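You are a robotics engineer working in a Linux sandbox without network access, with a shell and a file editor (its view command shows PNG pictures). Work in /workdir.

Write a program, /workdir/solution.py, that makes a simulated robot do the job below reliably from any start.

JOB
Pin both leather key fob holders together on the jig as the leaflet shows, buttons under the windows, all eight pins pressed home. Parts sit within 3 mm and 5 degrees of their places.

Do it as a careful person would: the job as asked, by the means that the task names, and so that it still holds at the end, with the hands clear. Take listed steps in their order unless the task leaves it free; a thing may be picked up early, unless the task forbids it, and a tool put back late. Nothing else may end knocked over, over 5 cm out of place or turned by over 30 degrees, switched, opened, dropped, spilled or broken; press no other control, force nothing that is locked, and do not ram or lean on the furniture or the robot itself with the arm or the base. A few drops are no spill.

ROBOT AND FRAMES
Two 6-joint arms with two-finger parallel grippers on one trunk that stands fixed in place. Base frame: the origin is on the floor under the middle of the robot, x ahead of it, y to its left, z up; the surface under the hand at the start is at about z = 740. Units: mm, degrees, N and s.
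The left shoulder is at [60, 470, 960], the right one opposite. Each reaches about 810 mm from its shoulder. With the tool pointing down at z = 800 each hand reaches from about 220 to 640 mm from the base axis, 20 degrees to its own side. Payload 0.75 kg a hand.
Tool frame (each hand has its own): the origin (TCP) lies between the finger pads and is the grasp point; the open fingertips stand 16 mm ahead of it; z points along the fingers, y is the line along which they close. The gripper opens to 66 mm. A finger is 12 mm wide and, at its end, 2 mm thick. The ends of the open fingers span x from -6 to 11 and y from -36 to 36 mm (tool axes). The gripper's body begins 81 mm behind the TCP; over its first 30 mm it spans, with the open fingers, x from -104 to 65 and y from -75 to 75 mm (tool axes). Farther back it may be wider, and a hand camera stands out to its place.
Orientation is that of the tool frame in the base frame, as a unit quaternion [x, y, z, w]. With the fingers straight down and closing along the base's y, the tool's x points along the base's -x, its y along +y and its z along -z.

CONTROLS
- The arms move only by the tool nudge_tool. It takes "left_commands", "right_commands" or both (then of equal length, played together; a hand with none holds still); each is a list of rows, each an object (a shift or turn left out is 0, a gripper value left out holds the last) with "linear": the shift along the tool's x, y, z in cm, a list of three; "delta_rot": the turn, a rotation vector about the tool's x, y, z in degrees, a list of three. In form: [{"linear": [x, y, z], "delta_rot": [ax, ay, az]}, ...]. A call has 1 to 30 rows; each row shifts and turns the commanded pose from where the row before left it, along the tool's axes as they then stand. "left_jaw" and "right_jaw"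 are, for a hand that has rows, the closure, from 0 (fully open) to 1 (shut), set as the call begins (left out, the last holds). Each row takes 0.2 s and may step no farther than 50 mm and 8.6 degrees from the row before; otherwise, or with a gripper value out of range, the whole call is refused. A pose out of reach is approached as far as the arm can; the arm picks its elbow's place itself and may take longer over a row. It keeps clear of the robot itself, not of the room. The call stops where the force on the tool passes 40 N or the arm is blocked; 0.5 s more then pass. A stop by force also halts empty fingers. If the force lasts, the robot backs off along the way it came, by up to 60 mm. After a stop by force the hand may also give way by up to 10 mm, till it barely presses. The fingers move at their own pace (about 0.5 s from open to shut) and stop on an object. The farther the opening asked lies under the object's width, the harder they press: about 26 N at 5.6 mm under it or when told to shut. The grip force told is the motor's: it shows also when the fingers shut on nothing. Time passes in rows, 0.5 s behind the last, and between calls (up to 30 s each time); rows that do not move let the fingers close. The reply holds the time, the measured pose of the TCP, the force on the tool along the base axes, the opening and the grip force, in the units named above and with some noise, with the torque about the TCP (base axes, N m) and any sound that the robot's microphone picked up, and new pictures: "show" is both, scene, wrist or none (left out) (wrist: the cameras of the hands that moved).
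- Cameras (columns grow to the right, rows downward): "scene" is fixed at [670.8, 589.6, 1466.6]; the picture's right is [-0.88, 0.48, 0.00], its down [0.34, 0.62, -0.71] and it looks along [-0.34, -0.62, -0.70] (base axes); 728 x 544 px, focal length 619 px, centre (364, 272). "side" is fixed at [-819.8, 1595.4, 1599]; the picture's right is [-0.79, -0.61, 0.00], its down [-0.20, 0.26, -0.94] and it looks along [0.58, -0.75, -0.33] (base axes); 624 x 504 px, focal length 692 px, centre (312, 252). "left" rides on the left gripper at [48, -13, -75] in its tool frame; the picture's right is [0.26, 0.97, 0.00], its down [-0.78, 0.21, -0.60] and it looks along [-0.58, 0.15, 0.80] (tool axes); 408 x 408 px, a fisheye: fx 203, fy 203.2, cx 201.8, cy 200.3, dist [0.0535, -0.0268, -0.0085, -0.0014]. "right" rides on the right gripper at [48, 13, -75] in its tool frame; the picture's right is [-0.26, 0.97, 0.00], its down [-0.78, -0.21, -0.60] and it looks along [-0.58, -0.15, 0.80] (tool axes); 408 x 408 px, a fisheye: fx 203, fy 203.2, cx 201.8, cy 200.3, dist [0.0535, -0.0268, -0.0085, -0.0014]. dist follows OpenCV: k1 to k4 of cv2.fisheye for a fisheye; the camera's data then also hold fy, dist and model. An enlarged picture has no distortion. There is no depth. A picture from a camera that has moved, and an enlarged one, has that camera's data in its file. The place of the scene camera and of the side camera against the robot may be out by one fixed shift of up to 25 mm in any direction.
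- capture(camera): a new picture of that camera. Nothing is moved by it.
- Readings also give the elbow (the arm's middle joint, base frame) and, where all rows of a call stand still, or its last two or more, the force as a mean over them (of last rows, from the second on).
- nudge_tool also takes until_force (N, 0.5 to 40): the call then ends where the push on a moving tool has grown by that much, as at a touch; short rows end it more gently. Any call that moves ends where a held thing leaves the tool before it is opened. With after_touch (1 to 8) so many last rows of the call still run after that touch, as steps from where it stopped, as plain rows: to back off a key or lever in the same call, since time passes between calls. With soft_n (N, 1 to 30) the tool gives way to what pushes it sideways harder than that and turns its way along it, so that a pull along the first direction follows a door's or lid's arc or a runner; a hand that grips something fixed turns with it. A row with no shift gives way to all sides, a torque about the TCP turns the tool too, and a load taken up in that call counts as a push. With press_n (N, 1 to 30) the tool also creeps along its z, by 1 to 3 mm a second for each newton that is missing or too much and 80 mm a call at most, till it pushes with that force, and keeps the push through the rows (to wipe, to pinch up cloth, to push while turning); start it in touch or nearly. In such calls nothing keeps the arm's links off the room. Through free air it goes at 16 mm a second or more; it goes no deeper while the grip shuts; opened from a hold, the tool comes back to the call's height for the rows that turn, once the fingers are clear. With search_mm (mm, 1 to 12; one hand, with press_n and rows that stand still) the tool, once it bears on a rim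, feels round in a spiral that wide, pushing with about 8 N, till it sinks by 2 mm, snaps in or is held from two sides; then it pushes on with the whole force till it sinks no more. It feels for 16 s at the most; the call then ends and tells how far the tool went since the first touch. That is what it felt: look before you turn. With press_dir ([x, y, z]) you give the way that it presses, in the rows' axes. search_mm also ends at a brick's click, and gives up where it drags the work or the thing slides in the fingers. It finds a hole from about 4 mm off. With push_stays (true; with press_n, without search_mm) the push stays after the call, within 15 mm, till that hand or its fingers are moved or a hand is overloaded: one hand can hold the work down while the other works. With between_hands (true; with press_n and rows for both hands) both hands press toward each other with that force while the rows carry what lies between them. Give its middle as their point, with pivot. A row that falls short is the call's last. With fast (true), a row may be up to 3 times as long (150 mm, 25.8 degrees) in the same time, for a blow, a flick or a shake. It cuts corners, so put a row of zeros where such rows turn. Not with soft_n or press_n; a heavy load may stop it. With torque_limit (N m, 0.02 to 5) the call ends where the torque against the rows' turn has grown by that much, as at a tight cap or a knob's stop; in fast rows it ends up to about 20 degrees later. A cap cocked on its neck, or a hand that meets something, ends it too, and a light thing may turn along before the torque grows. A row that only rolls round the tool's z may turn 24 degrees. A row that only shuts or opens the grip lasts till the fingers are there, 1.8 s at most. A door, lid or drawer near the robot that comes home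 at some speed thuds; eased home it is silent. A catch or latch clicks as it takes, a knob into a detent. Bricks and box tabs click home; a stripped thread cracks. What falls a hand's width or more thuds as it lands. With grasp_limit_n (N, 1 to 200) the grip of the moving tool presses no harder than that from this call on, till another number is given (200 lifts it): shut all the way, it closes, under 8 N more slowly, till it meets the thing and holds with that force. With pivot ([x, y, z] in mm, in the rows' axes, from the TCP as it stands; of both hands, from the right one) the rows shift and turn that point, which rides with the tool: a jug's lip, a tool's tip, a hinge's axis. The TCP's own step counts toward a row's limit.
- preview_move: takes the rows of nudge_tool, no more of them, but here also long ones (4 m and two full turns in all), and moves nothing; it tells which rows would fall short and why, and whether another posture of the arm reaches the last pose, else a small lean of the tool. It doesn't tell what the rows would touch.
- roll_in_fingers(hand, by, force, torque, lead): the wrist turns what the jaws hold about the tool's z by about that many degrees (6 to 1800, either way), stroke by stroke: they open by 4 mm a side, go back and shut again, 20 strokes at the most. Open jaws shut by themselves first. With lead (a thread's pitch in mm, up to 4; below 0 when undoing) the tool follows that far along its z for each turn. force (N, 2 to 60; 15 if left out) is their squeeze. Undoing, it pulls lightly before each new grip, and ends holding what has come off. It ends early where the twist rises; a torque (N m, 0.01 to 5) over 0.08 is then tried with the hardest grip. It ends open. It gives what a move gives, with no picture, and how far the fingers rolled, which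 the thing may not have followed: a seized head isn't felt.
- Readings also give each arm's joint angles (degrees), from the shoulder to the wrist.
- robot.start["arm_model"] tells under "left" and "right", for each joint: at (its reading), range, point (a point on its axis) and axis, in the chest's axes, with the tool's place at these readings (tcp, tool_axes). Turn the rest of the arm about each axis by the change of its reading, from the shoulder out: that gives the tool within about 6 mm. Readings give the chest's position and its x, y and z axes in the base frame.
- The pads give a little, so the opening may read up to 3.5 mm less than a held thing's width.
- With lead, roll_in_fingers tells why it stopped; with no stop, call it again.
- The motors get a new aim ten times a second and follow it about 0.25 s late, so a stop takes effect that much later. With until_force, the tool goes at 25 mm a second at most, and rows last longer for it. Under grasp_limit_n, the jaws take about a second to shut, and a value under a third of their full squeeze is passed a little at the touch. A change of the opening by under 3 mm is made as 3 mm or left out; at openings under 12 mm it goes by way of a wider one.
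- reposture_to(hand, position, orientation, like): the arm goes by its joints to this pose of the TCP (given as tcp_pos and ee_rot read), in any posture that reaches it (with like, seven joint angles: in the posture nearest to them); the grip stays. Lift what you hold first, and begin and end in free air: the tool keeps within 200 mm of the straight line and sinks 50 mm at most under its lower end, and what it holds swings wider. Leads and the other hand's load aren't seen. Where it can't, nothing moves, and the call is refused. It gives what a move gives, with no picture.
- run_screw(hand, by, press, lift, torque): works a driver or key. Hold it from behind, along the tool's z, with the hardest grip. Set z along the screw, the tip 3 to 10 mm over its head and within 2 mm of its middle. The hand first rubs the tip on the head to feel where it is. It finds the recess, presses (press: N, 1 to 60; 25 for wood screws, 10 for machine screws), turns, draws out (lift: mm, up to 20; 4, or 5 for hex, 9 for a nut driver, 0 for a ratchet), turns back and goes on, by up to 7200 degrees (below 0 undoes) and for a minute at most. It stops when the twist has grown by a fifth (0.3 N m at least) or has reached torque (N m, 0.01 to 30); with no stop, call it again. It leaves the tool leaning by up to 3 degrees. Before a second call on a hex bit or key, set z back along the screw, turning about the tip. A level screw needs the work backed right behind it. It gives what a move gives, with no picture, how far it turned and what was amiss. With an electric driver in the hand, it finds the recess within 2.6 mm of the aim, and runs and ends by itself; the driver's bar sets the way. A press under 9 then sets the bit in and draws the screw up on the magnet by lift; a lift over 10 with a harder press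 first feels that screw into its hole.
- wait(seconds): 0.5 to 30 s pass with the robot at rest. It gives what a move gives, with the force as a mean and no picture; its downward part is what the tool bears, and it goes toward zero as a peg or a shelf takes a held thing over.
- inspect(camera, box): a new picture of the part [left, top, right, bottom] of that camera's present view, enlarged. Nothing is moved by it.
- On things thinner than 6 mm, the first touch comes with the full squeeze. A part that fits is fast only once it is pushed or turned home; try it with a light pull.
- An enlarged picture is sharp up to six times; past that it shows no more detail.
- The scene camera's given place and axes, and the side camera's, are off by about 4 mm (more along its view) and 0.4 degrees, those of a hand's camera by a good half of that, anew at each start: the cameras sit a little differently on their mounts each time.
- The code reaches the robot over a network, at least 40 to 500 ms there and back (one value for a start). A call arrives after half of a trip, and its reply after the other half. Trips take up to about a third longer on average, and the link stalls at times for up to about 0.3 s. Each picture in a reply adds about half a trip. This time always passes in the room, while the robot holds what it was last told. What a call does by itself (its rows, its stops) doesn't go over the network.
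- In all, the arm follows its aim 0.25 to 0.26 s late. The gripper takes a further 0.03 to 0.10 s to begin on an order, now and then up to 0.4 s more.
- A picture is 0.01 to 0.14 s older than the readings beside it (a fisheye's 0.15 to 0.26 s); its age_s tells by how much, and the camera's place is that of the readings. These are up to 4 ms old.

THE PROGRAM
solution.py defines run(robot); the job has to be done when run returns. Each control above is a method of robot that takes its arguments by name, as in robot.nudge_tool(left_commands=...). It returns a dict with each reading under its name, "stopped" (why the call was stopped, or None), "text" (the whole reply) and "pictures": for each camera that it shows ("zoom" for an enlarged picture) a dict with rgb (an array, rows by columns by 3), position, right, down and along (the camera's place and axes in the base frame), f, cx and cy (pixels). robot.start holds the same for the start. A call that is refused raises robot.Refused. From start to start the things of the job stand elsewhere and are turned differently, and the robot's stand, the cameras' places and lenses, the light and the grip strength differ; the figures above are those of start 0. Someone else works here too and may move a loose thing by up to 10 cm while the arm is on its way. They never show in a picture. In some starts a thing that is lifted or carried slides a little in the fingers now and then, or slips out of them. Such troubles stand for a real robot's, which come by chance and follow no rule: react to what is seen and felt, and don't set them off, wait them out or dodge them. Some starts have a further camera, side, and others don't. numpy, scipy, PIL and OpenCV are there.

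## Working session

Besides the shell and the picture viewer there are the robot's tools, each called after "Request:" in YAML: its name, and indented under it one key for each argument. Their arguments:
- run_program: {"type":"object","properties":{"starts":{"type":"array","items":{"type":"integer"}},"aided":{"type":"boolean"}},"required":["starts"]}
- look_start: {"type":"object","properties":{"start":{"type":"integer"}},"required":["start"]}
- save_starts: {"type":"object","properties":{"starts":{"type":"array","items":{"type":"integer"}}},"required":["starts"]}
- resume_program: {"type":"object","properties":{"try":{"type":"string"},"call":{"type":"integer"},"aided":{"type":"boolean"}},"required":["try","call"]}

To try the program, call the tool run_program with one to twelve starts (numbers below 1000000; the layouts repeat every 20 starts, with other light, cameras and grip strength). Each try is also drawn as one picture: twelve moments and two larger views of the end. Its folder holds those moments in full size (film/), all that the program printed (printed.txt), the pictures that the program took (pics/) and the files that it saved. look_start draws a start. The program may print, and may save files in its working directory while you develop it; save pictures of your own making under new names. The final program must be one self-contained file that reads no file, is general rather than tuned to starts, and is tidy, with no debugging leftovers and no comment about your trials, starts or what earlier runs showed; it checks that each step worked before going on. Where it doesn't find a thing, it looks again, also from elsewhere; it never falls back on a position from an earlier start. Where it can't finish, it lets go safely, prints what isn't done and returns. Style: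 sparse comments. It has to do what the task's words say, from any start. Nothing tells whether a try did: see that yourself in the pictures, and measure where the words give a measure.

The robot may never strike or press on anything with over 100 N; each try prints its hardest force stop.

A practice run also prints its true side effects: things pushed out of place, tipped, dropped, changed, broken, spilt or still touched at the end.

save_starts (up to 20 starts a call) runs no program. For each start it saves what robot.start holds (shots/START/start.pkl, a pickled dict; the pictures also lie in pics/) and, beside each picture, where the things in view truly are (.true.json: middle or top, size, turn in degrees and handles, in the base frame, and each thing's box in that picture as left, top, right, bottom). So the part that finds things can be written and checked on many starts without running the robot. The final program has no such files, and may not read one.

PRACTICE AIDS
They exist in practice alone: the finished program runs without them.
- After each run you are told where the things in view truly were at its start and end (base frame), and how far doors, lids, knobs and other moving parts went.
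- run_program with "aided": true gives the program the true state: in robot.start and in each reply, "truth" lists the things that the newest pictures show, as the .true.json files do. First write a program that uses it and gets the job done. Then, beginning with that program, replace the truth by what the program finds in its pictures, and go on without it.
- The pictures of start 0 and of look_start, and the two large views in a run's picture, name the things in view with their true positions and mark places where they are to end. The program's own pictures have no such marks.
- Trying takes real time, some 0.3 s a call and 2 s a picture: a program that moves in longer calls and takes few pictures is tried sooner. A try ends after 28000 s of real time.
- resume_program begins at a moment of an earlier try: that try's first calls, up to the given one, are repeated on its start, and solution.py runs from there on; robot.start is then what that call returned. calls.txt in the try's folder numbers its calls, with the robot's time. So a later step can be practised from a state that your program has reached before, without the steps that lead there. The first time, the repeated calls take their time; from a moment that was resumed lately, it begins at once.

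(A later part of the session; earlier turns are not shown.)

```bash
cd /workdir && ls && wc -l src/* dev/* && cat src/a_geom.py src/d_arm.py
```

```text
dev
pics
runs
shots
solution.py
src
start0
   113 src/a_geom.py
   301 src/b_model.py
   281 src/c_vision.py
   341 src/d_arm.py
   223 src/e_bench.py
   100 src/f_plan.py
   140 src/g_job.py
    32 dev/armsim.py
    57 dev/ba.py
    36 dev/base.py
    18 dev/cam.py
    10 dev/dbg.py
    25 dev/e_flat.py
    10 dev/e_id.py
    34 dev/e_move.py
    15 dev/e_move2.py
    17 dev/e_move3.py
    22 dev/e_noise.py
    54 dev/e_pin.py
    31 dev/e_pin2.py
    19 dev/e_stiff.py
     8 dev/e_survey.py
    62 dev/fitfinger.py
    37 dev/fitpin.py
    38 dev/fitrem.py
   130 dev/hooks.py
    28 dev/kin.py
    97 dev/lib0.py
     3 dev/mk.sh
    11 dev/mont.py
    14 dev/ortho.txt
    11 dev/plot.py
     7 dev/res.sh
     9 dev/scat.py
    11 dev/scene0.py
    27 dev/state.py
     3 dev/x.sh
  2375 total
"""Pins two leather key fob holders together on their jig.

Millimetres and degrees throughout. The arms' readings are only a first guess: every grasp and
every placing is steered by fitting a 3D model of the kit to the hand cameras' pictures.
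"""
import functools
import math

import cv2
import numpy as np
from scipy.spatial import ConvexHull
from scipy.spatial.transform import Rotation

UP = np.array([0.0, 0.0, 1.0])


# ---------------------------------------------------------------- geometry

def unit(v):
    v = np.asarray(v, float)
    return v / (np.linalg.norm(v, axis=-1, keepdims=True) + 1e-12)


def turn(v):
    return cv2.Rodrigues(np.radians(np.asarray(v, float)))[0]


def turn_of(R):
    return np.degrees(Rotation.from_matrix(R).as_rotvec())


def rot_y(a):
    c, s = math.cos(math.radians(a)), math.sin(math.radians(a))
    return np.array([[c, 0, s], [0, 1, 0], [-s, 0, c]])


def rot_z(a):
    c, s = math.cos(math.radians(a)), math.sin(math.radians(a))
    return np.array([[c, -s, 0], [s, c, 0], [0, 0, 1]])


def pose(p=(0, 0, 0), R=np.eye(3)):
    M = np.zeros(np.broadcast_shapes(np.shape(p)[:-1], np.shape(R)[:-2]) + (4, 4))
    M[..., :3, :3], M[..., :3, 3], M[..., 3, 3] = R, p, 1
    return M


def inv(M):
    return pose(-M[:3, :3].T @ M[:3, 3], M[:3, :3].T)


def apply(M, X):
    return np.asarray(X, float) @ M[:3, :3].T + M[:3, 3]


def shifted(M, d):
    return pose(M[..., :3, 3] + d, M[..., :3, :3])


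def twist(x, centre):
    """The motion that turns by x[3:] about centre and shifts by x[:3]."""
    R = turn(x[3:])
    return pose(centre + x[:3] - R @ centre, R)


def gap_between(A, B):
    """Shift and turn that lead from pose A to pose B, in base axes."""
    return np.r_[B[:3, 3] - A[:3, 3], turn_of(B[:3, :3] @ A[:3, :3].T)]


def yaw_of(M):
    return math.degrees(math.atan2(M[1, 0], M[0, 0]))


def lean_of(M):
    return math.degrees(math.acos(np.clip(M[2, 2], -1, 1)))


def wrap(a):
    return (a + 180) % 360 - 180


def frame_along(z):
    z = unit(z)
    x = unit(np.cross(UP, z)) if abs(z[2]) < 0.99 else unit(np.cross([0, 1, 0], z))
    return np.column_stack([x, np.cross(z, x), z])


def outline(a, b, r, z, centre=(0, 0), n=6):
    """A rounded rectangle of half sizes a and b, anticlockwise."""
    pts = []
    for k, (sx, sy) in enumerate(((1, 1), (-1, 1), (-1, -1), (1, -1))):
        for t in (np.linspace(0, 90, n + 1) if r > 0 else [45]):
            t = math.radians(t + 90 * k)
            pts.append([centre[0] + sx * (a - r) + r * math.cos(t), centre[1] + sy * (b - r) + r * math.sin(t), z])
    pts = np.array(pts)
    return pts[np.linalg.norm(pts - np.roll(pts, 1, 0), axis=1) > 1e-6]


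def ring(r, z, centre=(0, 0), n=24):
    t = np.arange(n) * 2 * np.pi / n
    return np.column_stack([centre[0] + r * np.cos(t), centre[1] + r * np.sin(t), np.full(n, float(z))])


def along_loop(loop, step):
    """Evenly spaced points on a closed line, and its direction at each."""
    seg = np.roll(loop, -1, 0) - loop
    length = np.linalg.norm(seg, axis=1)
    ends = np.r_[0, np.cumsum(length)]
    n = max(8, int(round(ends[-1] / step)))
    s = (np.arange(n) + 0.5) * ends[-1] / n
    i = np.searchsorted(ends, s) - 1
    return loop[i] + seg[i] * ((s - ends[i]) / length[i])[:, None], unit(seg[i])


# ---------------------------------------------------------------- the arms

class Trouble(Exception):
    """A step did not work out; it may be tried again."""


def hinge(axis, angles):
    """Turns about the x (0), y (1) or z (2) axis, for any number of angles."""
    c, s = np.cos(np.radians(angles)), np.sin(np.radians(angles))
    i, j = (axis + 1) % 3, (axis + 2) % 3
    R = np.zeros(np.shape(angles) + (3, 3))
    R[..., axis, axis], R[..., i, i], R[..., j, j], R[..., i, j], R[..., j, i] = 1, c, c, -s, s
    return R


class Chain:
    """An arm's kinematics. Its angles are zero with the arm stretched straight up."""

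    def __init__(self, start, side):
        model = start["arm_model"][side]
        P = np.array(model["point"]) + start["chest position"]
        upper = P[3] - P[1]
        self.shoulder = P[1]
        self.lengths = [np.linalg.norm(upper), np.linalg.norm(P[5] - P[3]), math.dist(model["tcp"], model["point"][5])]
        sign = math.copysign(1, model["axis"][0][2])
        crank = math.degrees(math.atan2(math.hypot(*upper[:2]), upper[2])) - model["at"][1]
        self.signs, self.zeros = np.array([sign, 1, 1, sign, 1, sign]), np.array([0, crank, -crank, 0, 0, 0])
        self.low, self.high = (np.delete(model["range"], 2, 0) + self.zeros[:, None]).T
        self.low[2], self.low[4] = 14, 6

    def settle(self, angles, M):
        """The joint angles that agree best with the rounded readings of both the joints and the tool."""
        q = np.delete(angles, 2) * self.signs + self.zeros
        J = self.jacobian(q)
        return q + np.linalg.solve(J.T @ J + 1.2 * np.eye(6), J.T @ gap_between(self.forward(q), M))

    def links(self, q):
        """The tool's pose, and each joint's axis and a point on it."""
        R, p, axes, points = np.eye(3), self.shoulder, [], []
        for k, (axis, length) in enumerate(zip((2, 1, 1, 2, 1, 2), (0, *self.lengths[:2], 0, self.lengths[2], 0))):
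            R = R @ hinge(axis, q[..., k])
            axes.append(R[..., axis])
            points.append(p + 0 * R[..., 2])
            p = p + R[..., 2] * length
        return pose(p, R), np.stack(axes, -2), np.stack(points, -2)

    def forward(self, q):
        return self.links(q)[0]

    def jacobian(self, q):
        M, axes, points = self.links(q)
        return np.hstack([np.radians(np.cross(axes, M[:3, 3] - points)), axes]).T

    def levers(self, q):
        """How the hand's weight loads each joint."""
        M, axes, points = self.links(q)
        weight = M[..., :3, :] @ [-25, 0, -110, 1]
        return np.cross(weight[..., None, :] - points, axes)[..., 2] / [500, 500, 300, 100, 100, 100]

    def inverse(self, M):
        a, b, c = self.lengths
        w = M[..., :3, 3] - M[..., :3, 2] * c - self.shoulder
        d = np.minimum(np.linalg.norm(w, axis=-1), a + b - 1e-6)
        heading = np.degrees(np.arctan2(w[..., 1], w[..., 0]))
        slope = np.degrees(np.arctan2(np.hypot(w[..., 0], w[..., 1]), w[..., 2]))
        upper = slope - np.degrees(np.arccos((a * a + d * d - b * b) / (2 * a * d)))
        fore = slope + np.degrees(np.arccos((b * b + d * d - a * a) / (2 * b * d)))
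        W = np.swapaxes(hinge(2, heading) @ hinge(1, fore), -1, -2) @ M[..., :3, :3]
        wrist = [np.arctan2(W[..., 1, 2], W[..., 0, 2]), np.arccos(np.clip(W[..., 2, 2], -1, 1)),
                 np.arctan2(W[..., 2, 1], -W[..., 2, 0])]
        return np.stack([heading, upper, fore - upper, *np.degrees(wrist)], -1)

    def room(self, q):
        """Degrees to the nearest limit, a straight elbow or wrist included."""
        return np.minimum(q - self.low, self.high - q).min(-1)


class Calibration:
    """Where the tool truly is at given joint readings, learnt from the pictures by a Kalman filter.

    The state: a passing and a lasting offset of each joint, its sag, the shoulder's place, the tool's mount.
    """
    SPREAD = np.r_[0.1, 0.1, 0.1, 0.25, 0.2, 0.25, 1.5, 1.5, 1.5, 2, 2, 2, 0.01, 1.5, 1.5, 1.5, 1.5, 0.5,
                   20, 20, 5, 1.5, 1.5, 1.5, 0.4, 0.4, 0.4]

    def __init__(self, chain):
        self.chain, self.x, self.P = chain, np.zeros(len(self.SPREAD)), np.diag(self.SPREAD ** 2)

    def offsets(self, q):
        return self.x[:6] + self.x[6:12] + self.x[12:18] * self.chain.levers(q)

    def true_pose(self, q):
        M = self.chain.forward(q + self.offsets(q))
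        return pose(self.x[18:21]) @ M @ twist(self.x[21:], np.zeros(3))

    def joints_for(self, T):
        true = self.chain.inverse(pose(-self.x[18:21]) @ T @ inv(twist(self.x[21:], np.zeros(3))))
        q = true - self.offsets(true - self.offsets(true))
        q[..., 2] *= true[..., 2] > 8
        return q

    def slopes(self, q):
        J, R = self.chain.jacobian(q + self.offsets(q)), self.true_pose(q)[:3, :3]
        return np.hstack([J, J, J * self.chain.levers(q), np.eye(6, 3), np.kron(np.eye(2), R)])

    def spread(self, q):
        H = self.slopes(q)
        return np.linalg.cholesky(H @ self.P @ H.T + 1e-6 * np.eye(6))

    def age(self, travel):
        keep = math.exp(-travel / 150)
        self.x[:6] *= keep
        self.P[:6] *= keep
        self.P[:, :6] *= keep
        self.P[:6, :6] += np.diag(self.SPREAD[:6] ** 2) * (1 - keep ** 2)

    def doubt(self, factor):
        self.P[:6, :6] += np.diag((factor * self.SPREAD[:6]) ** 2)

    def learn(self, q, seen, information):
        floor = np.diag([0.1, 0.1, 0.1, 0.04, 0.04, 0.04]) ** 2
        H = self.slopes(q)
        S = H @ self.P @ H.T
        for _ in range(2):
            self.x += self.P @ H.T @ np.linalg.solve(S + 1e-5 * np.eye(6), gap_between(self.true_pose(q), seen))
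        noise = np.linalg.inv(information + 1e-6 * np.eye(6)) + floor
        self.P -= self.P @ H.T @ np.linalg.solve(S + noise, H @ self.P)
        self.P = (self.P + self.P.T) / 2


class Friction:
    """Each joint rests a little off its command (sag), and follows it only beyond a dead band (play).

    Each move misses its aim by a new small shift, and each turn leaves a small error till the next.
    A Kalman filter learns the sags, the plays and that error.
    """
    STIFFNESS = np.array([3000, 4700, 3900, 2700, 2700, 2700])  # N mm for each degree
    SHIFT_ERROR, TURN_ERROR = 0.35, 0.25

    def __init__(self):
        self.x = np.array([0, 0.4, -0.1, 0, 0, 0, 0.15, 0.85, 0.43, 0.16, 0.18, 0.17, 0, 0, 0])
        self.P = np.diag(np.r_[0.05, 0.2, 0.15, 0.08, 0.15, 0.05, 0.25 * self.x[6:12], 0, 0, 0] ** 2)
        self.gearing = np.zeros((6, 6))

    def response(self, q, command, x=None):
        x = self.x if x is None else x
        pull, play = command + x[..., :6] + x[..., 12:] @ self.gearing[:, 3:].T - q, np.abs(x[..., 6:12])
        return pull - 0.95 * np.clip(pull, -play, play)

    def lag(self, way):
        return self.x[:6] - 0.95 * way * self.x[6:12]

    def samples(self, n, rng):
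        """States that may be the true one, and the errors of joint angles that a move may bring."""
        z = rng.standard_normal((n // 2, 18))
        z = np.vstack([z, -z]) / np.sqrt(np.mean(z ** 2, 0))
        x = self.x + z[:, :15] @ np.linalg.cholesky(self.P + 1e-9 * np.eye(15)).T
        return x, self.SHIFT_ERROR * z[:, 15:] @ self.gearing[:, :3].T

    def age(self, jacobian, travel, turned):
        self.gearing = np.linalg.inv(jacobian)
        drift = np.array([0.2, 1, 1, 0.6, 0.6, 0.2, 0.2, 1, 0.6, 0.3, 0.3, 0.2, 0, 0, 0])
        self.P += np.diag(drift ** 2) * (1e-5 + min(4e-5 * travel, 0.004))
        if turned:
            self.x[12:], self.P[12:], self.P[:, 12:] = 0, 0, 0
            self.P[12:, 12:] = self.TURN_ERROR ** 2 * np.eye(3)

    def learn(self, q, command, moved):
        """Learns from the joints that have moved from q, or should have."""
        expected = self.response(q, command)
        way = np.sign(expected + moved)
        least = 0.05 * self.x[6:12] + 0.04
        H = np.hstack([np.eye(6), -0.95 * np.diag(way), self.gearing[:, 3:]])
        noise = self.SHIFT_ERROR ** 2 * self.gearing[:, :3] @ self.gearing[:, :3].T
        noise += np.diag(np.where(way * moved > least, 0.03, np.where(way * expected > least, 0.07, 100)) ** 2)
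        gain = self.P @ H.T @ np.linalg.inv(H @ self.P @ H.T + noise)
        self.x += gain @ np.clip(q + moved - command - H @ self.x, -1.5, 1.5)
        self.x[6:12] = np.clip(self.x[6:12], 0.05, 1.4)
        self.P -= gain @ H @ self.P


class Arm:
    """Moves are planned in joint angles and sent as rows, with each joint's friction allowed for."""

    def __init__(self, robot, side):
        self.robot, self.side, self.sign = robot, side, 1 if side == "left" else -1
        self.chain = Chain(robot.start, side)
        self.calibration = Calibration(self.chain)
        self.friction = Friction()
        self.q = None
        self.note(robot.start)
        self.command = self.chain.inverse(self.read)
        self.lens = View(robot.start["pictures"][side])
        self.camera = inv(self.read) @ self.lens.read
        self.fingers = [Body("finger", finger_shape(k), pose(), k) for k in (1, -1)]
        self.palm = Body("palm", palm_shape(self.sign), pose())
        self.held, self.hold = None, None

    def note(self, reply):
        def get(name):
            return np.array(reply[f"{self.side}_{name}"], float)
        self.reply, self.gap = reply, float(get("finger_gap"))
        self.force = get("mean force" if f"{self.side}_mean force" in reply else "ft_force")
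        self.read = pose(get("tcp_pos"), Rotation.from_quat(get("ee_rot")).as_matrix())
        before, self.q = self.q, self.chain.settle(get("joint angles"), self.read)
        if before is not None:
            self.calibration.age(1 + np.abs(self.q - before) @ [8, 8, 6, 3, 3, 1.5])

    @property
    def pose(self):
        return self.calibration.true_pose(self.q)

    def riders(self):
        """The hand's own parts and what it holds, each put where it now is."""
        T = self.palm.pose = self.pose
        for finger in self.fingers:
            finger.pose = T @ pose([0, finger.side * self.gap / 2, 0])
        if self.held:
            self.held.pose = T @ self.hold
        return self.fingers + [self.palm] + [self.held] * bool(self.held)

    def send(self, waypoints, still=0, opening=None, **options):
        """Commands these joint angles, a row each. Returns why the arm stopped early, or None."""
        rows, M = [], self.chain.forward(self.command)
        for q in waypoints:
            step = inv(M) @ self.chain.forward(q)
            shift, turned = step[:3, 3].round(1), turn_of(step[:3, :3]).round(2)
            rows.append({"linear": (shift / 10).tolist(), "delta_rot": turned.tolist()})
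            M = M @ pose(shift, turn(turned))
        command = self.chain.inverse(M)
        self.friction.age(self.chain.jacobian(command), np.abs(command - self.command).sum(),
                          any(any(row["delta_rot"]) for row in rows))
        rows += [{"linear": [0, 0, 0]}] * still
        if opening is not None:
            options[f"{self.side}_jaw"] = float(np.clip(1 - opening / 66, 0, 1))
        for k in range(0, len(rows), 30):
            self.note(self.robot.nudge_tool(**{f"{self.side}_commands": rows[k:k + 30]}, **options))
            if self.reply["stopped"]:
                self.command = self.q.copy()
                return self.reply["stopped"]
        self.command = command
        return None

    def line(self, a, b, step):
        """Joint angles from a to b, close enough for one row each."""
        for n in range(1 + int(np.abs(b - a).max() / 9), 200):
            points = np.linspace(a, b, n + 1)
            M = self.chain.forward(points)
            turned = Rotation.from_matrix(M[1:, :3, :3] @ np.swapaxes(M[:-1, :3, :3], 1, 2)).magnitude()
            if np.linalg.norm(np.diff(M[:, :3, 3], axis=0), axis=1).max() < step and np.degrees(turned.max()) < 8:
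                break
        return list(points[1:])

    def follow(self, path, step=40, free=True, **options):
        """Goes through these joint angles; free says that nothing will be touched."""
        waypoints, q, command = [], self.q, self.command
        for goal in path:
            before, moving = q, np.abs(goal - q) > 0.05
            lag = np.where(moving, self.friction.lag(np.sign(goal - q)), q - command)
            if np.abs(goal - q).max() > 0.5 and np.abs(q - lag - command).max() > 0.5:
                waypoints += self.line(command, q - lag, 45)
                command = q - lag
            waypoints += self.line(command, goal - lag, step)
            q, command = goal, goal - lag
        stopped = self.send(waypoints, **options)
        if free and not stopped:
            self.friction.learn(before, self.command, self.q - before)
        return stopped

    def straight(self, T):
        """Joint angles along the straight way to a true pose."""
        here = self.pose
        way = gap_between(here, T)
        n = int(max(np.linalg.norm(way[:3]) / 25, np.linalg.norm(way[3:]) / 10)) + 1
        return [self.calibration.joints_for(twist(way * k / n, here[:3, 3]) @ here) for k in range(1, n + 1)]

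    def move(self, T, **options):
        return self.follow(self.straight(T), **options)

    def slide(self, shift, step=5, **options):
        """Shifts the command without turning it, which the arm follows more exactly than any turn."""
        M, n = self.chain.forward(self.command), int(np.linalg.norm(shift) / step) + 1
        return self.send([self.chain.inverse(shifted(M, np.multiply(shift, k / n))) for k in range(1, n + 1)], **options)

    def trim(self, point, goal, weight, onward=0.0, push=None):
        """Brings a point given in tool axes to goal by the slide that is expected to miss least.

        A miss in height counts by weight. Swerving on the way counts too, and so, by onward, does the
        swerve that a further descent would begin with. Where there may be a touch, push is its force.
        """
        T, q, friction = self.pose, self.q, self.friction
        J = self.chain.jacobian(q + self.calibration.offsets(q))
        at_point = J[:3] + np.radians(np.cross(J[3:].T, T[:3, :3] @ point)).T
        per_shift = np.linalg.inv(self.chain.jacobian(self.command))[:, :3]
        loaded = self.command + np.degrees(at_point[2]) * (push or 0) / friction.STIFFNESS
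        wanted, rng = goal - apply(T, point), np.random.default_rng(0)
        shift, (states, errors) = wanted, friction.samples(20, rng)
        for width in (8, 4, 2, 1, 0.4, 0.15):
            tries = shift + np.vstack([np.zeros(3), width * rng.standard_normal((150, 3))])
            step = (tries @ per_shift.T)[:, None]
            moved = friction.response(q, loaded + step + errors, states)
            halfway = friction.response(q, loaded + (step + errors) / 2, states) - moved / 2
            further = friction.response(q + moved, loaded + step - 3 * per_shift[:, 2], states)
            misses = [(moved @ at_point.T - wanted) * [1, 1, weight], SWERVE * halfway @ at_point.T,
                      onward * (further @ at_point.T + 3 * UP) * [1, 1, FZ]]
            cost = sum(np.sum(miss ** 2, 2).mean(1) for miss in misses) + 0.0005 * np.sum((tries - wanted) ** 2, 1)
            shift = tries[np.argmin(cost)]
        if self.slide(shift, 5, still=1 if push is None else 3):
            raise Trouble(f"the {self.side} hand met something")
        if push is None:
            friction.learn(q, self.command, self.q - q)

    def sink(self, point, goal, push=None):
        """Lowers the point to goal without turning back, steering as it goes. Returns the miss."""
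        for _ in range(12):
            miss = apply(self.pose, point) - goal
            if miss[2] < 0.7:
                break
            self.trim(point, goal + max(0.6 * miss[2] - 1.2, 0) * UP, 0.5 if miss[2] > 3 else 0.8, ONWARD, push)
        return apply(self.pose, point) - goal

    def home_in(self, point, goal, tolerance, slack=1.5, push=None, tries=14):
        """Trims till the point is at goal, within slack mm in height. Returns whether it got there."""
        for n in range(tries + 1):
            miss = apply(self.pose, point) - goal
            level = abs(miss[2]) < slack
            if level and np.abs(miss[:2]).max() < tolerance:
                return True
            if n < tries:
                self.trim(point, goal, 0.35 if level else 1.2, 0, push)
        return False

    def set_jaws(self, opening, **options):
        return self.send([], 4, opening, **options)


def tool_axes(heading, tilt, roll=0.0):
    """Fingers down, leaning toward heading by tilt; with no roll the camera trails on the low side."""
    return hinge(2, heading) @ hinge(1, 180 - np.asarray(tilt, float)) @ hinge(2, roll)
```

```bash
cd /workdir && cat src/b_model.py
```

```text
# ---------------------------------------------------------------- the kit's shapes

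# Colours as a share of the board's.
COLOURS = {
    "board": (1, 1, 1), "table": (.5, .6, .52), "wood": (.78, .6, .42), "ply": (.7, .55, .35),
    "nest": (.7, .72, .77), "label": (.33, .4, .55), "tan": (1, .76, .49), "green": (.28, .41, .31),
    "brown": (.6, .42, .33), "rack": (.97, .72, .48), "black": (.2, .2, .2), "blue": (.26, .33, .5),
    "red": (1.15, .4, .3), "white": (1.25, 1.25, 1.25), "brass": (.8, .6, .24), "steel": (.85, .85, .85),
    "finger": (.15, .15, .15), "paper": (1.35, 1.3, 1.2)}
LOG_COLOUR = {name: np.log(c) for name, c in COLOURS.items()}

TABLE_Z, BOARD_Z, NEST_Z, NEST_Y = 740.0, 752.0, 784.0, 56.0
BOARD_X, BOARD_Y = (-165.0, 115.0), 380.0
HOLES = [(x, y) for x in (36.5, -36.5) for y in (21.5, -21.5)]
FLANGE, WELT = 2.5, 5.0
LAYERS = {"plain shell": 1.2, "remote": 6.8, "welt": 3.4, "window shell": 8.7}
LEATHER = {1: "tan", -1: "green"}
REMOTE = {1: "black", -1: "blue"}
PIN_RADIUS, PIN_TOP, PIN_COLLAR, PIN_TIP = 6.1, 6.5, -16.0, -34.5
PAD = np.array([3.5, 0.0, 16.0])  # middle of the fingertips' ends, in tool axes


def planes_of(points):
    eq = ConvexHull(points).equations
    eq = eq[np.unique(np.round(eq, 3) + 0.0, axis=0, return_index=True)[1]]
    return eq[:, :3], -eq[:, 3]


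def prism(a, b, r, z0, z1, centre=(0, 0)):
    return np.vstack([outline(a, b, r, z0, centre, 3), outline(a, b, r, z1, centre, 3)])


class Solid:
    """A convex piece, perhaps with a convex pocket. A smooth one is seen by its silhouette."""

    def __init__(self, points, colour, pocket=None, smooth=False):
        self.points, self.colour, self.smooth = np.array(points, float), colour, smooth
        self.normals, self.offsets = planes_of(self.points)
        self.pocket = None if pocket is None else planes_of(pocket)
        self.centre = (self.points.min(0) + self.points.max(0)) / 2
        self.radius = np.linalg.norm(self.points - self.centre, axis=1).max()

    def hit(self, origin, rays):
        """Distance along each ray to this solid (inf for a miss) and the normal there."""
        near, far, face, _ = clip_rays(self.normals, self.offsets, origin, rays)
        normal = self.normals[face]
        if self.pocket is not None:
            p_near, p_far, _, p_face = clip_rays(*self.pocket, origin, rays)
            inside = (p_near < near) & (p_far > near)
            near = np.where(inside, p_far, near)
            normal = np.where(inside[:, None], -self.pocket[0][p_face], normal)
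        return np.where((near < far) & (near > 0), near, np.inf), normal


def clip_rays(normals, offsets, origin, rays):
    slope = rays @ normals.T
    slope[np.abs(slope) < 1e-9] = 1e-9
    t = (offsets - normals @ origin) / slope
    entering, leaving = np.where(slope < 0, t, -np.inf), np.where(slope > 0, t, np.inf)
    i, j, rows = entering.argmax(1), leaving.argmin(1), np.arange(len(rays))
    return entering[rows, i], leaving[rows, j], i, j


class Shape:
    """Solids, and the lines on them that show as edges. A line with an ink encloses a flat mark.

    The bulk, where given, is what the hands keep off in place of the solids.
    """

    def __init__(self):
        self.solids, self.lines, self.bulk = [], [], None

    def add(self, solid):
        self.solids.append(solid)
        return self

    def line(self, loop, ink=None, step=1.0):
        points, directions = along_loop(loop, step)
        self.lines.append((points, directions, ink, np.linalg.norm(np.ptp(loop, axis=0))))
        return self

    def block(self, a, b, r, z0, z1, colour, centre=(0, 0), pocket=None, foot=True, step=1.0):
        cut = None if pocket is None else prism(*pocket[:3], pocket[3], z1 + 1, centre)
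        self.add(Solid(prism(a, b, r, z0, z1, centre), colour, cut))
        self.line(outline(a, b, r, z1, centre), step=step)
        if foot:
            self.line(outline(a, b, r, z0, centre), step=step)
        if pocket is not None:
            self.line(outline(*pocket[:3], z1, centre), step=step)
        return self

    def holes(self, places, z, colour, r=1.6):
        for place in places:
            self.line(ring(r, z, place), LOG_COLOUR[colour] - 0.8, 0.5)
        return self


def platform_shape():
    return Shape().add(Solid(box((-300, 205), (-620, 620), (TABLE_Z, 845)), "finger"))


def board_shape():
    middle, half = sum(BOARD_X) / 2, (BOARD_X[1] - BOARD_X[0]) / 2
    s = Shape().add(Solid(prism(700, 900, 0, TABLE_Z - 20, TABLE_Z), "table"))
    s.block(half, BOARD_Y, 0, BOARD_Z - 0.3, BOARD_Z, "board", (middle, 0), foot=False, step=3)
    return s.add(Solid(prism(half, BOARD_Y, 0, TABLE_Z, BOARD_Z - 0.3, (middle, 0)), "ply"))


def rack_shape():
    s = Shape().block(12, 74, 0, 0, 21.2, "rack", foot=False, step=2)
    return s.holes([(0, y) for y in (-57, -19, 19, 57)], 21.2, "rack", 1.7)


def rests_shape():
    """The blocks that the leather parts lie on at first."""
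    s = Shape()
    for k in (1, -1):
        s.block(20, 12, 0, BOARD_Z, 759, "rack", (35, 155.3 * k), foot=False, step=2)
        for x, y in ((-1.5, 243.3), (71.5, 243.3), (-1.5, 331.3), (71.5, 331.3)):
            s.block(4, 14.7, 0, BOARD_Z, 759, "rack", (x, y * k), foot=False, step=2)
    return s


def jig_shape():
    """Its origin lies between the nests, level with their tops."""
    s = Shape().block(60, 100, 0, -31, -27.5, "black", (-6, 0), step=2)
    s.add(Solid(np.vstack([prism(58.6, 98.6, 0, -27.5, -16, (-6, 0)), outline(57, 97, 0, -14.2, (-6, 0))]),
                "wood", smooth=True))
    s.line(outline(5.2, 18.4, 0, -13.7, (-56, 0)), LOG_COLOUR["label"])
    for y in (NEST_Y, -NEST_Y):
        s.block(44, 29, 10, -14, 0, "nest", (0, y), (32.8, 21.3, 8, -6.5))
        s.holes([(hx, y + hy) for hx, hy in HOLES], 0, "nest", 1.5)
    return s


def plain_shape(colour):
    s = Shape().block(44, 29, 10, 0, FLANGE, colour, pocket=(29.7, 18.2, 7, -3.3))
    boss = np.vstack([prism(32.25, 20.75, 8, -4.5, 0), outline(30.75, 19.25, 7, -6, n=3)])
    s.add(Solid(boss, colour, prism(29.7, 18.2, 7, -3.3, 1)))
    return s.holes(HOLES, FLANGE, colour)


def welt_shape():
    s = Shape().block(44, 29, 10, 0, WELT, "brown", pocket=(29.7, 18.2, 7, -1))
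    s.block(8, 7, 3, 0, WELT, "brown", (-48, 0)).holes(HOLES, WELT, "brown")
    s.bulk = [solid.points for solid in s.solids] + [ring(13, WELT, (-64, 0))]
    return s


def window_shape(colour):
    s = Shape().block(44, 29, 10, 0, FLANGE, colour).holes(HOLES, FLANGE, colour)
    dome = np.vstack([prism(32.25, 20.75, 8, FLANGE, 10), outline(30.25, 18.75, 7, 12, n=3)])
    s.add(Solid(dome, colour, prism(8.1, 13, 4, 0, 13, (14.8, 0))))
    return s.line(outline(8.1, 13, 4, 11.7, (14.8, 0)))


def remote_shape(colour):
    body = [outline(22.1 + 6.9 * math.cos(t), 10.5 + 6.9 * math.cos(t), 0.7 + 6.9 * math.cos(t),
                    side * (2 + 6.9 * math.sin(t)), n=5)
            for side in (1, -1) for t in np.radians(np.linspace(0, 90, 6))]
    s = Shape().add(Solid(np.vstack(body), colour, smooth=True))
    for y, ink in ((5.67, "red"), (-5.67, "white")):
        s.line(outline(5.05, 4.6, 2.4, 9.6, (14.6, y)), LOG_COLOUR[ink], 0.7)
    return s


def pin_shape():
    """Its z runs from the tip to the head, its origin is the middle of the head."""
    s = Shape()
    head = [(5.15, PIN_TOP), (6, 5.5), (PIN_RADIUS, 4.5), (PIN_RADIUS, -4.8), (5.7, -5.8), (2.8, -7.7)]
    for colour, profile in (("brass", head), ("brass", [(2.75, -7.7), (2.75, -11.9)]),
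                            ("brass", [(2.75, -11.9), (3.85, -13.7), (3.85, PIN_COLLAR)]),
                            ("steel", [(1.12, PIN_COLLAR), (1.12, -29.7), (0.12, PIN_TIP)])):
        s.add(Solid(np.vstack([ring(r, z, n=20) for r, z in profile]), colour, smooth=True))
    return s


def leaflet_shape():
    """Its origin is the middle of its lower edge."""
    lean = pose(R=rot_y(30))
    s = Shape().add(Solid(apply(lean, box((0, 2), (-218, 218), (0, 291))), "paper"))
    s.line(apply(lean, [[0, -218, 0], [0, 218, 0], [0, 218, 291], [0, -218, 291]]), step=4)
    s.bulk = [apply(lean, box((-12, 2), (-235, 235), (z, z + 8))) for z in range(0, 310, 8)]
    return s


def box(xs, ys, zs):
    return np.array([[x, y, z] for x in xs for y in ys for z in zs], float)


def finger_shape(side):
    """In tool axes, for shut jaws; the first solid is the wedge that grips."""
    def section(back):
        return box((PAD[0] + 5 + 0.2 * back, PAD[0] - 5 - 0.35 * back),
                   (side * (0.1 * back - 0.13), side * (1.5 + 0.455 * back)), [PAD[2] - back])
    s = Shape().add(Solid(np.vstack([section(0), section(62)]), "finger", smooth=True))
    knuckle = [[20 + 11.5 * math.cos(t), side * y, -53 + 11.5 * math.sin(t)] for t in np.arange(10) * np.pi / 5
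               for y in (7, 34)]
    return s.add(Solid(np.vstack([knuckle, box((-29, 27), (side * 6, side * 34), (-48, -80))]), "finger"))


def palm_shape(side):
    s = Shape().add(Solid(box((-24, 27), (-77, 77), (-78, -104)), "finger"))
    s.add(Solid(box((-35, 35), (-35, 35), (-104, -230)), "finger"))
    s.add(Solid([[x, y, z] for y in (-28, 28) for x, z in ((-107, -96), (-122, -124), (-80, -146), (-20, -130),
                                                           (-20, -100))], "finger"))
    return s.add(Solid(box((27, 64), (-13 * side - 13, -13 * side + 13), (-70, -100)), "finger"))


class Body:
    def __init__(self, kind, shape, place, side=0):
        self.kind, self.shape, self.pose, self.side = kind, shape, place, side

    def __str__(self):
        return f"{self.shape.solids[0].colour} {self.kind}"

    @property
    def at(self):
        return self.pose[:3, 3]


def corners_of(body, margin=0.0):
    points = np.vstack([solid.points for solid in body.shape.solids])
    return apply(body.pose, box(*zip(points.min(0) - margin, points.max(0) + margin)))


def surface_of(solids, step=1.5):
    points = []
    for solid in solids:
        for corner in solid.points[ConvexHull(solid.points).simplices]:
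            n = int(np.ptp(corner, axis=0).max() / step) + 1
            a, b = np.triu_indices(n + 1)
            points.append(np.column_stack([a, b - a, n - b]) / n @ corner)
    return np.vstack(points)


# ---------------------------------------------------------------- keeping clear

MARGINS = np.array([1, 2, 3, 5, 8, 12, 18, 26])


@functools.lru_cache(None)
def rind_of(shape):
    points = surface_of(shape.solids)
    return points[np.unique(np.floor(points / 2.5), axis=0, return_index=True)[1]]


@functools.lru_cache(None)
def skin_of(shape):
    """Points over a part of the hand, closer together near the fingertips, each with its margin's number."""
    points = surface_of(shape.solids)
    level = np.searchsorted(MARGINS, np.minimum(0.4 + 0.06 * np.linalg.norm(points - PAD, axis=1), 8))
    cells = np.column_stack([np.floor(points / (1.2 + 1.3 * MARGINS[level])[:, None]), level])
    order = np.argsort(-np.linalg.norm(points - points.mean(0), axis=1))
    keep = order[np.unique(cells[order], axis=0, return_index=True)[1]]
    return points[keep], level[keep]


class Terrain:
    """The height of whatever stands at each place, as it is and grown by a range of margins."""
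    CORNER, SIZE = np.array([0, -700]), (900, 1400)

    def __init__(self, bodies):
        self.height = np.full(self.SIZE, TABLE_Z, np.float32)
        hulls = [apply(b.pose, points) for b in bodies for points in b.shape.bulk or [s.points for s in b.shape.solids]]
        for hull in sorted(hulls, key=lambda h: h[:, 2].max()):
            edge = cv2.convexHull(np.rint((hull[:, :2] - self.CORNER)[:, ::-1]).astype(np.int32))
            cv2.fillConvexPoly(self.height, edge, float(hull[:, 2].max()))

    def grown(self):
        maps = [self.height]
        for step in np.diff(MARGINS, prepend=0):
            maps.append(cv2.dilate(maps[-1], cv2.getStructuringElement(cv2.MORPH_ELLIPSE, (2 * step + 1,) * 2)))
        return np.array(maps[1:])

    def under(self, points, level=None):
        cell = np.clip(np.rint(points[..., :2] - self.CORNER).astype(int), 0, np.array(self.SIZE) - 1)
        i, j = cell[..., 0], cell[..., 1]
        return self.height[i, j] if level is None else self.grown[level, i, j]

    def lowered(self, shape, place):
        """The pose moved up or down till the shape rests on something."""
        points = apply(place, rind_of(shape))
        return shifted(place, (self.under(points) - points[:, 2]).max() * UP)

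    def clearance(self, arm, T, opening, wider=0, load=()):
        """How far the hand at each pose may sink before it comes within its margins of something."""
        parts = [skin_of(body.shape) for body in arm.fingers + [arm.palm]]
        parts.append((np.reshape(load, (-1, 3)), np.full(len(load), 2)))
        points, level = (np.concatenate(a) for a in zip(*parts))
        spread = np.repeat([f.side / 2 for f in arm.fingers] + [0, 0], [len(part[0]) for part in parts])
        opening, gaps = np.broadcast_to(opening, len(T)), [np.zeros(0)]
        for k in range(0, len(T), 200):
            M = T[k:k + 200]
            X = points @ np.swapaxes(M[:, :3, :3], 1, 2) + M[:, None, :3, 3]
            X += np.outer(opening[k:k + 200], spread)[..., None] * M[:, None, :3, 1]
            gaps.append((X[..., 2] - self.under(X, np.minimum(level + wider, 7)) - 0.6 * MARGINS[level]).min(1))
        return np.concatenate(gaps)
```

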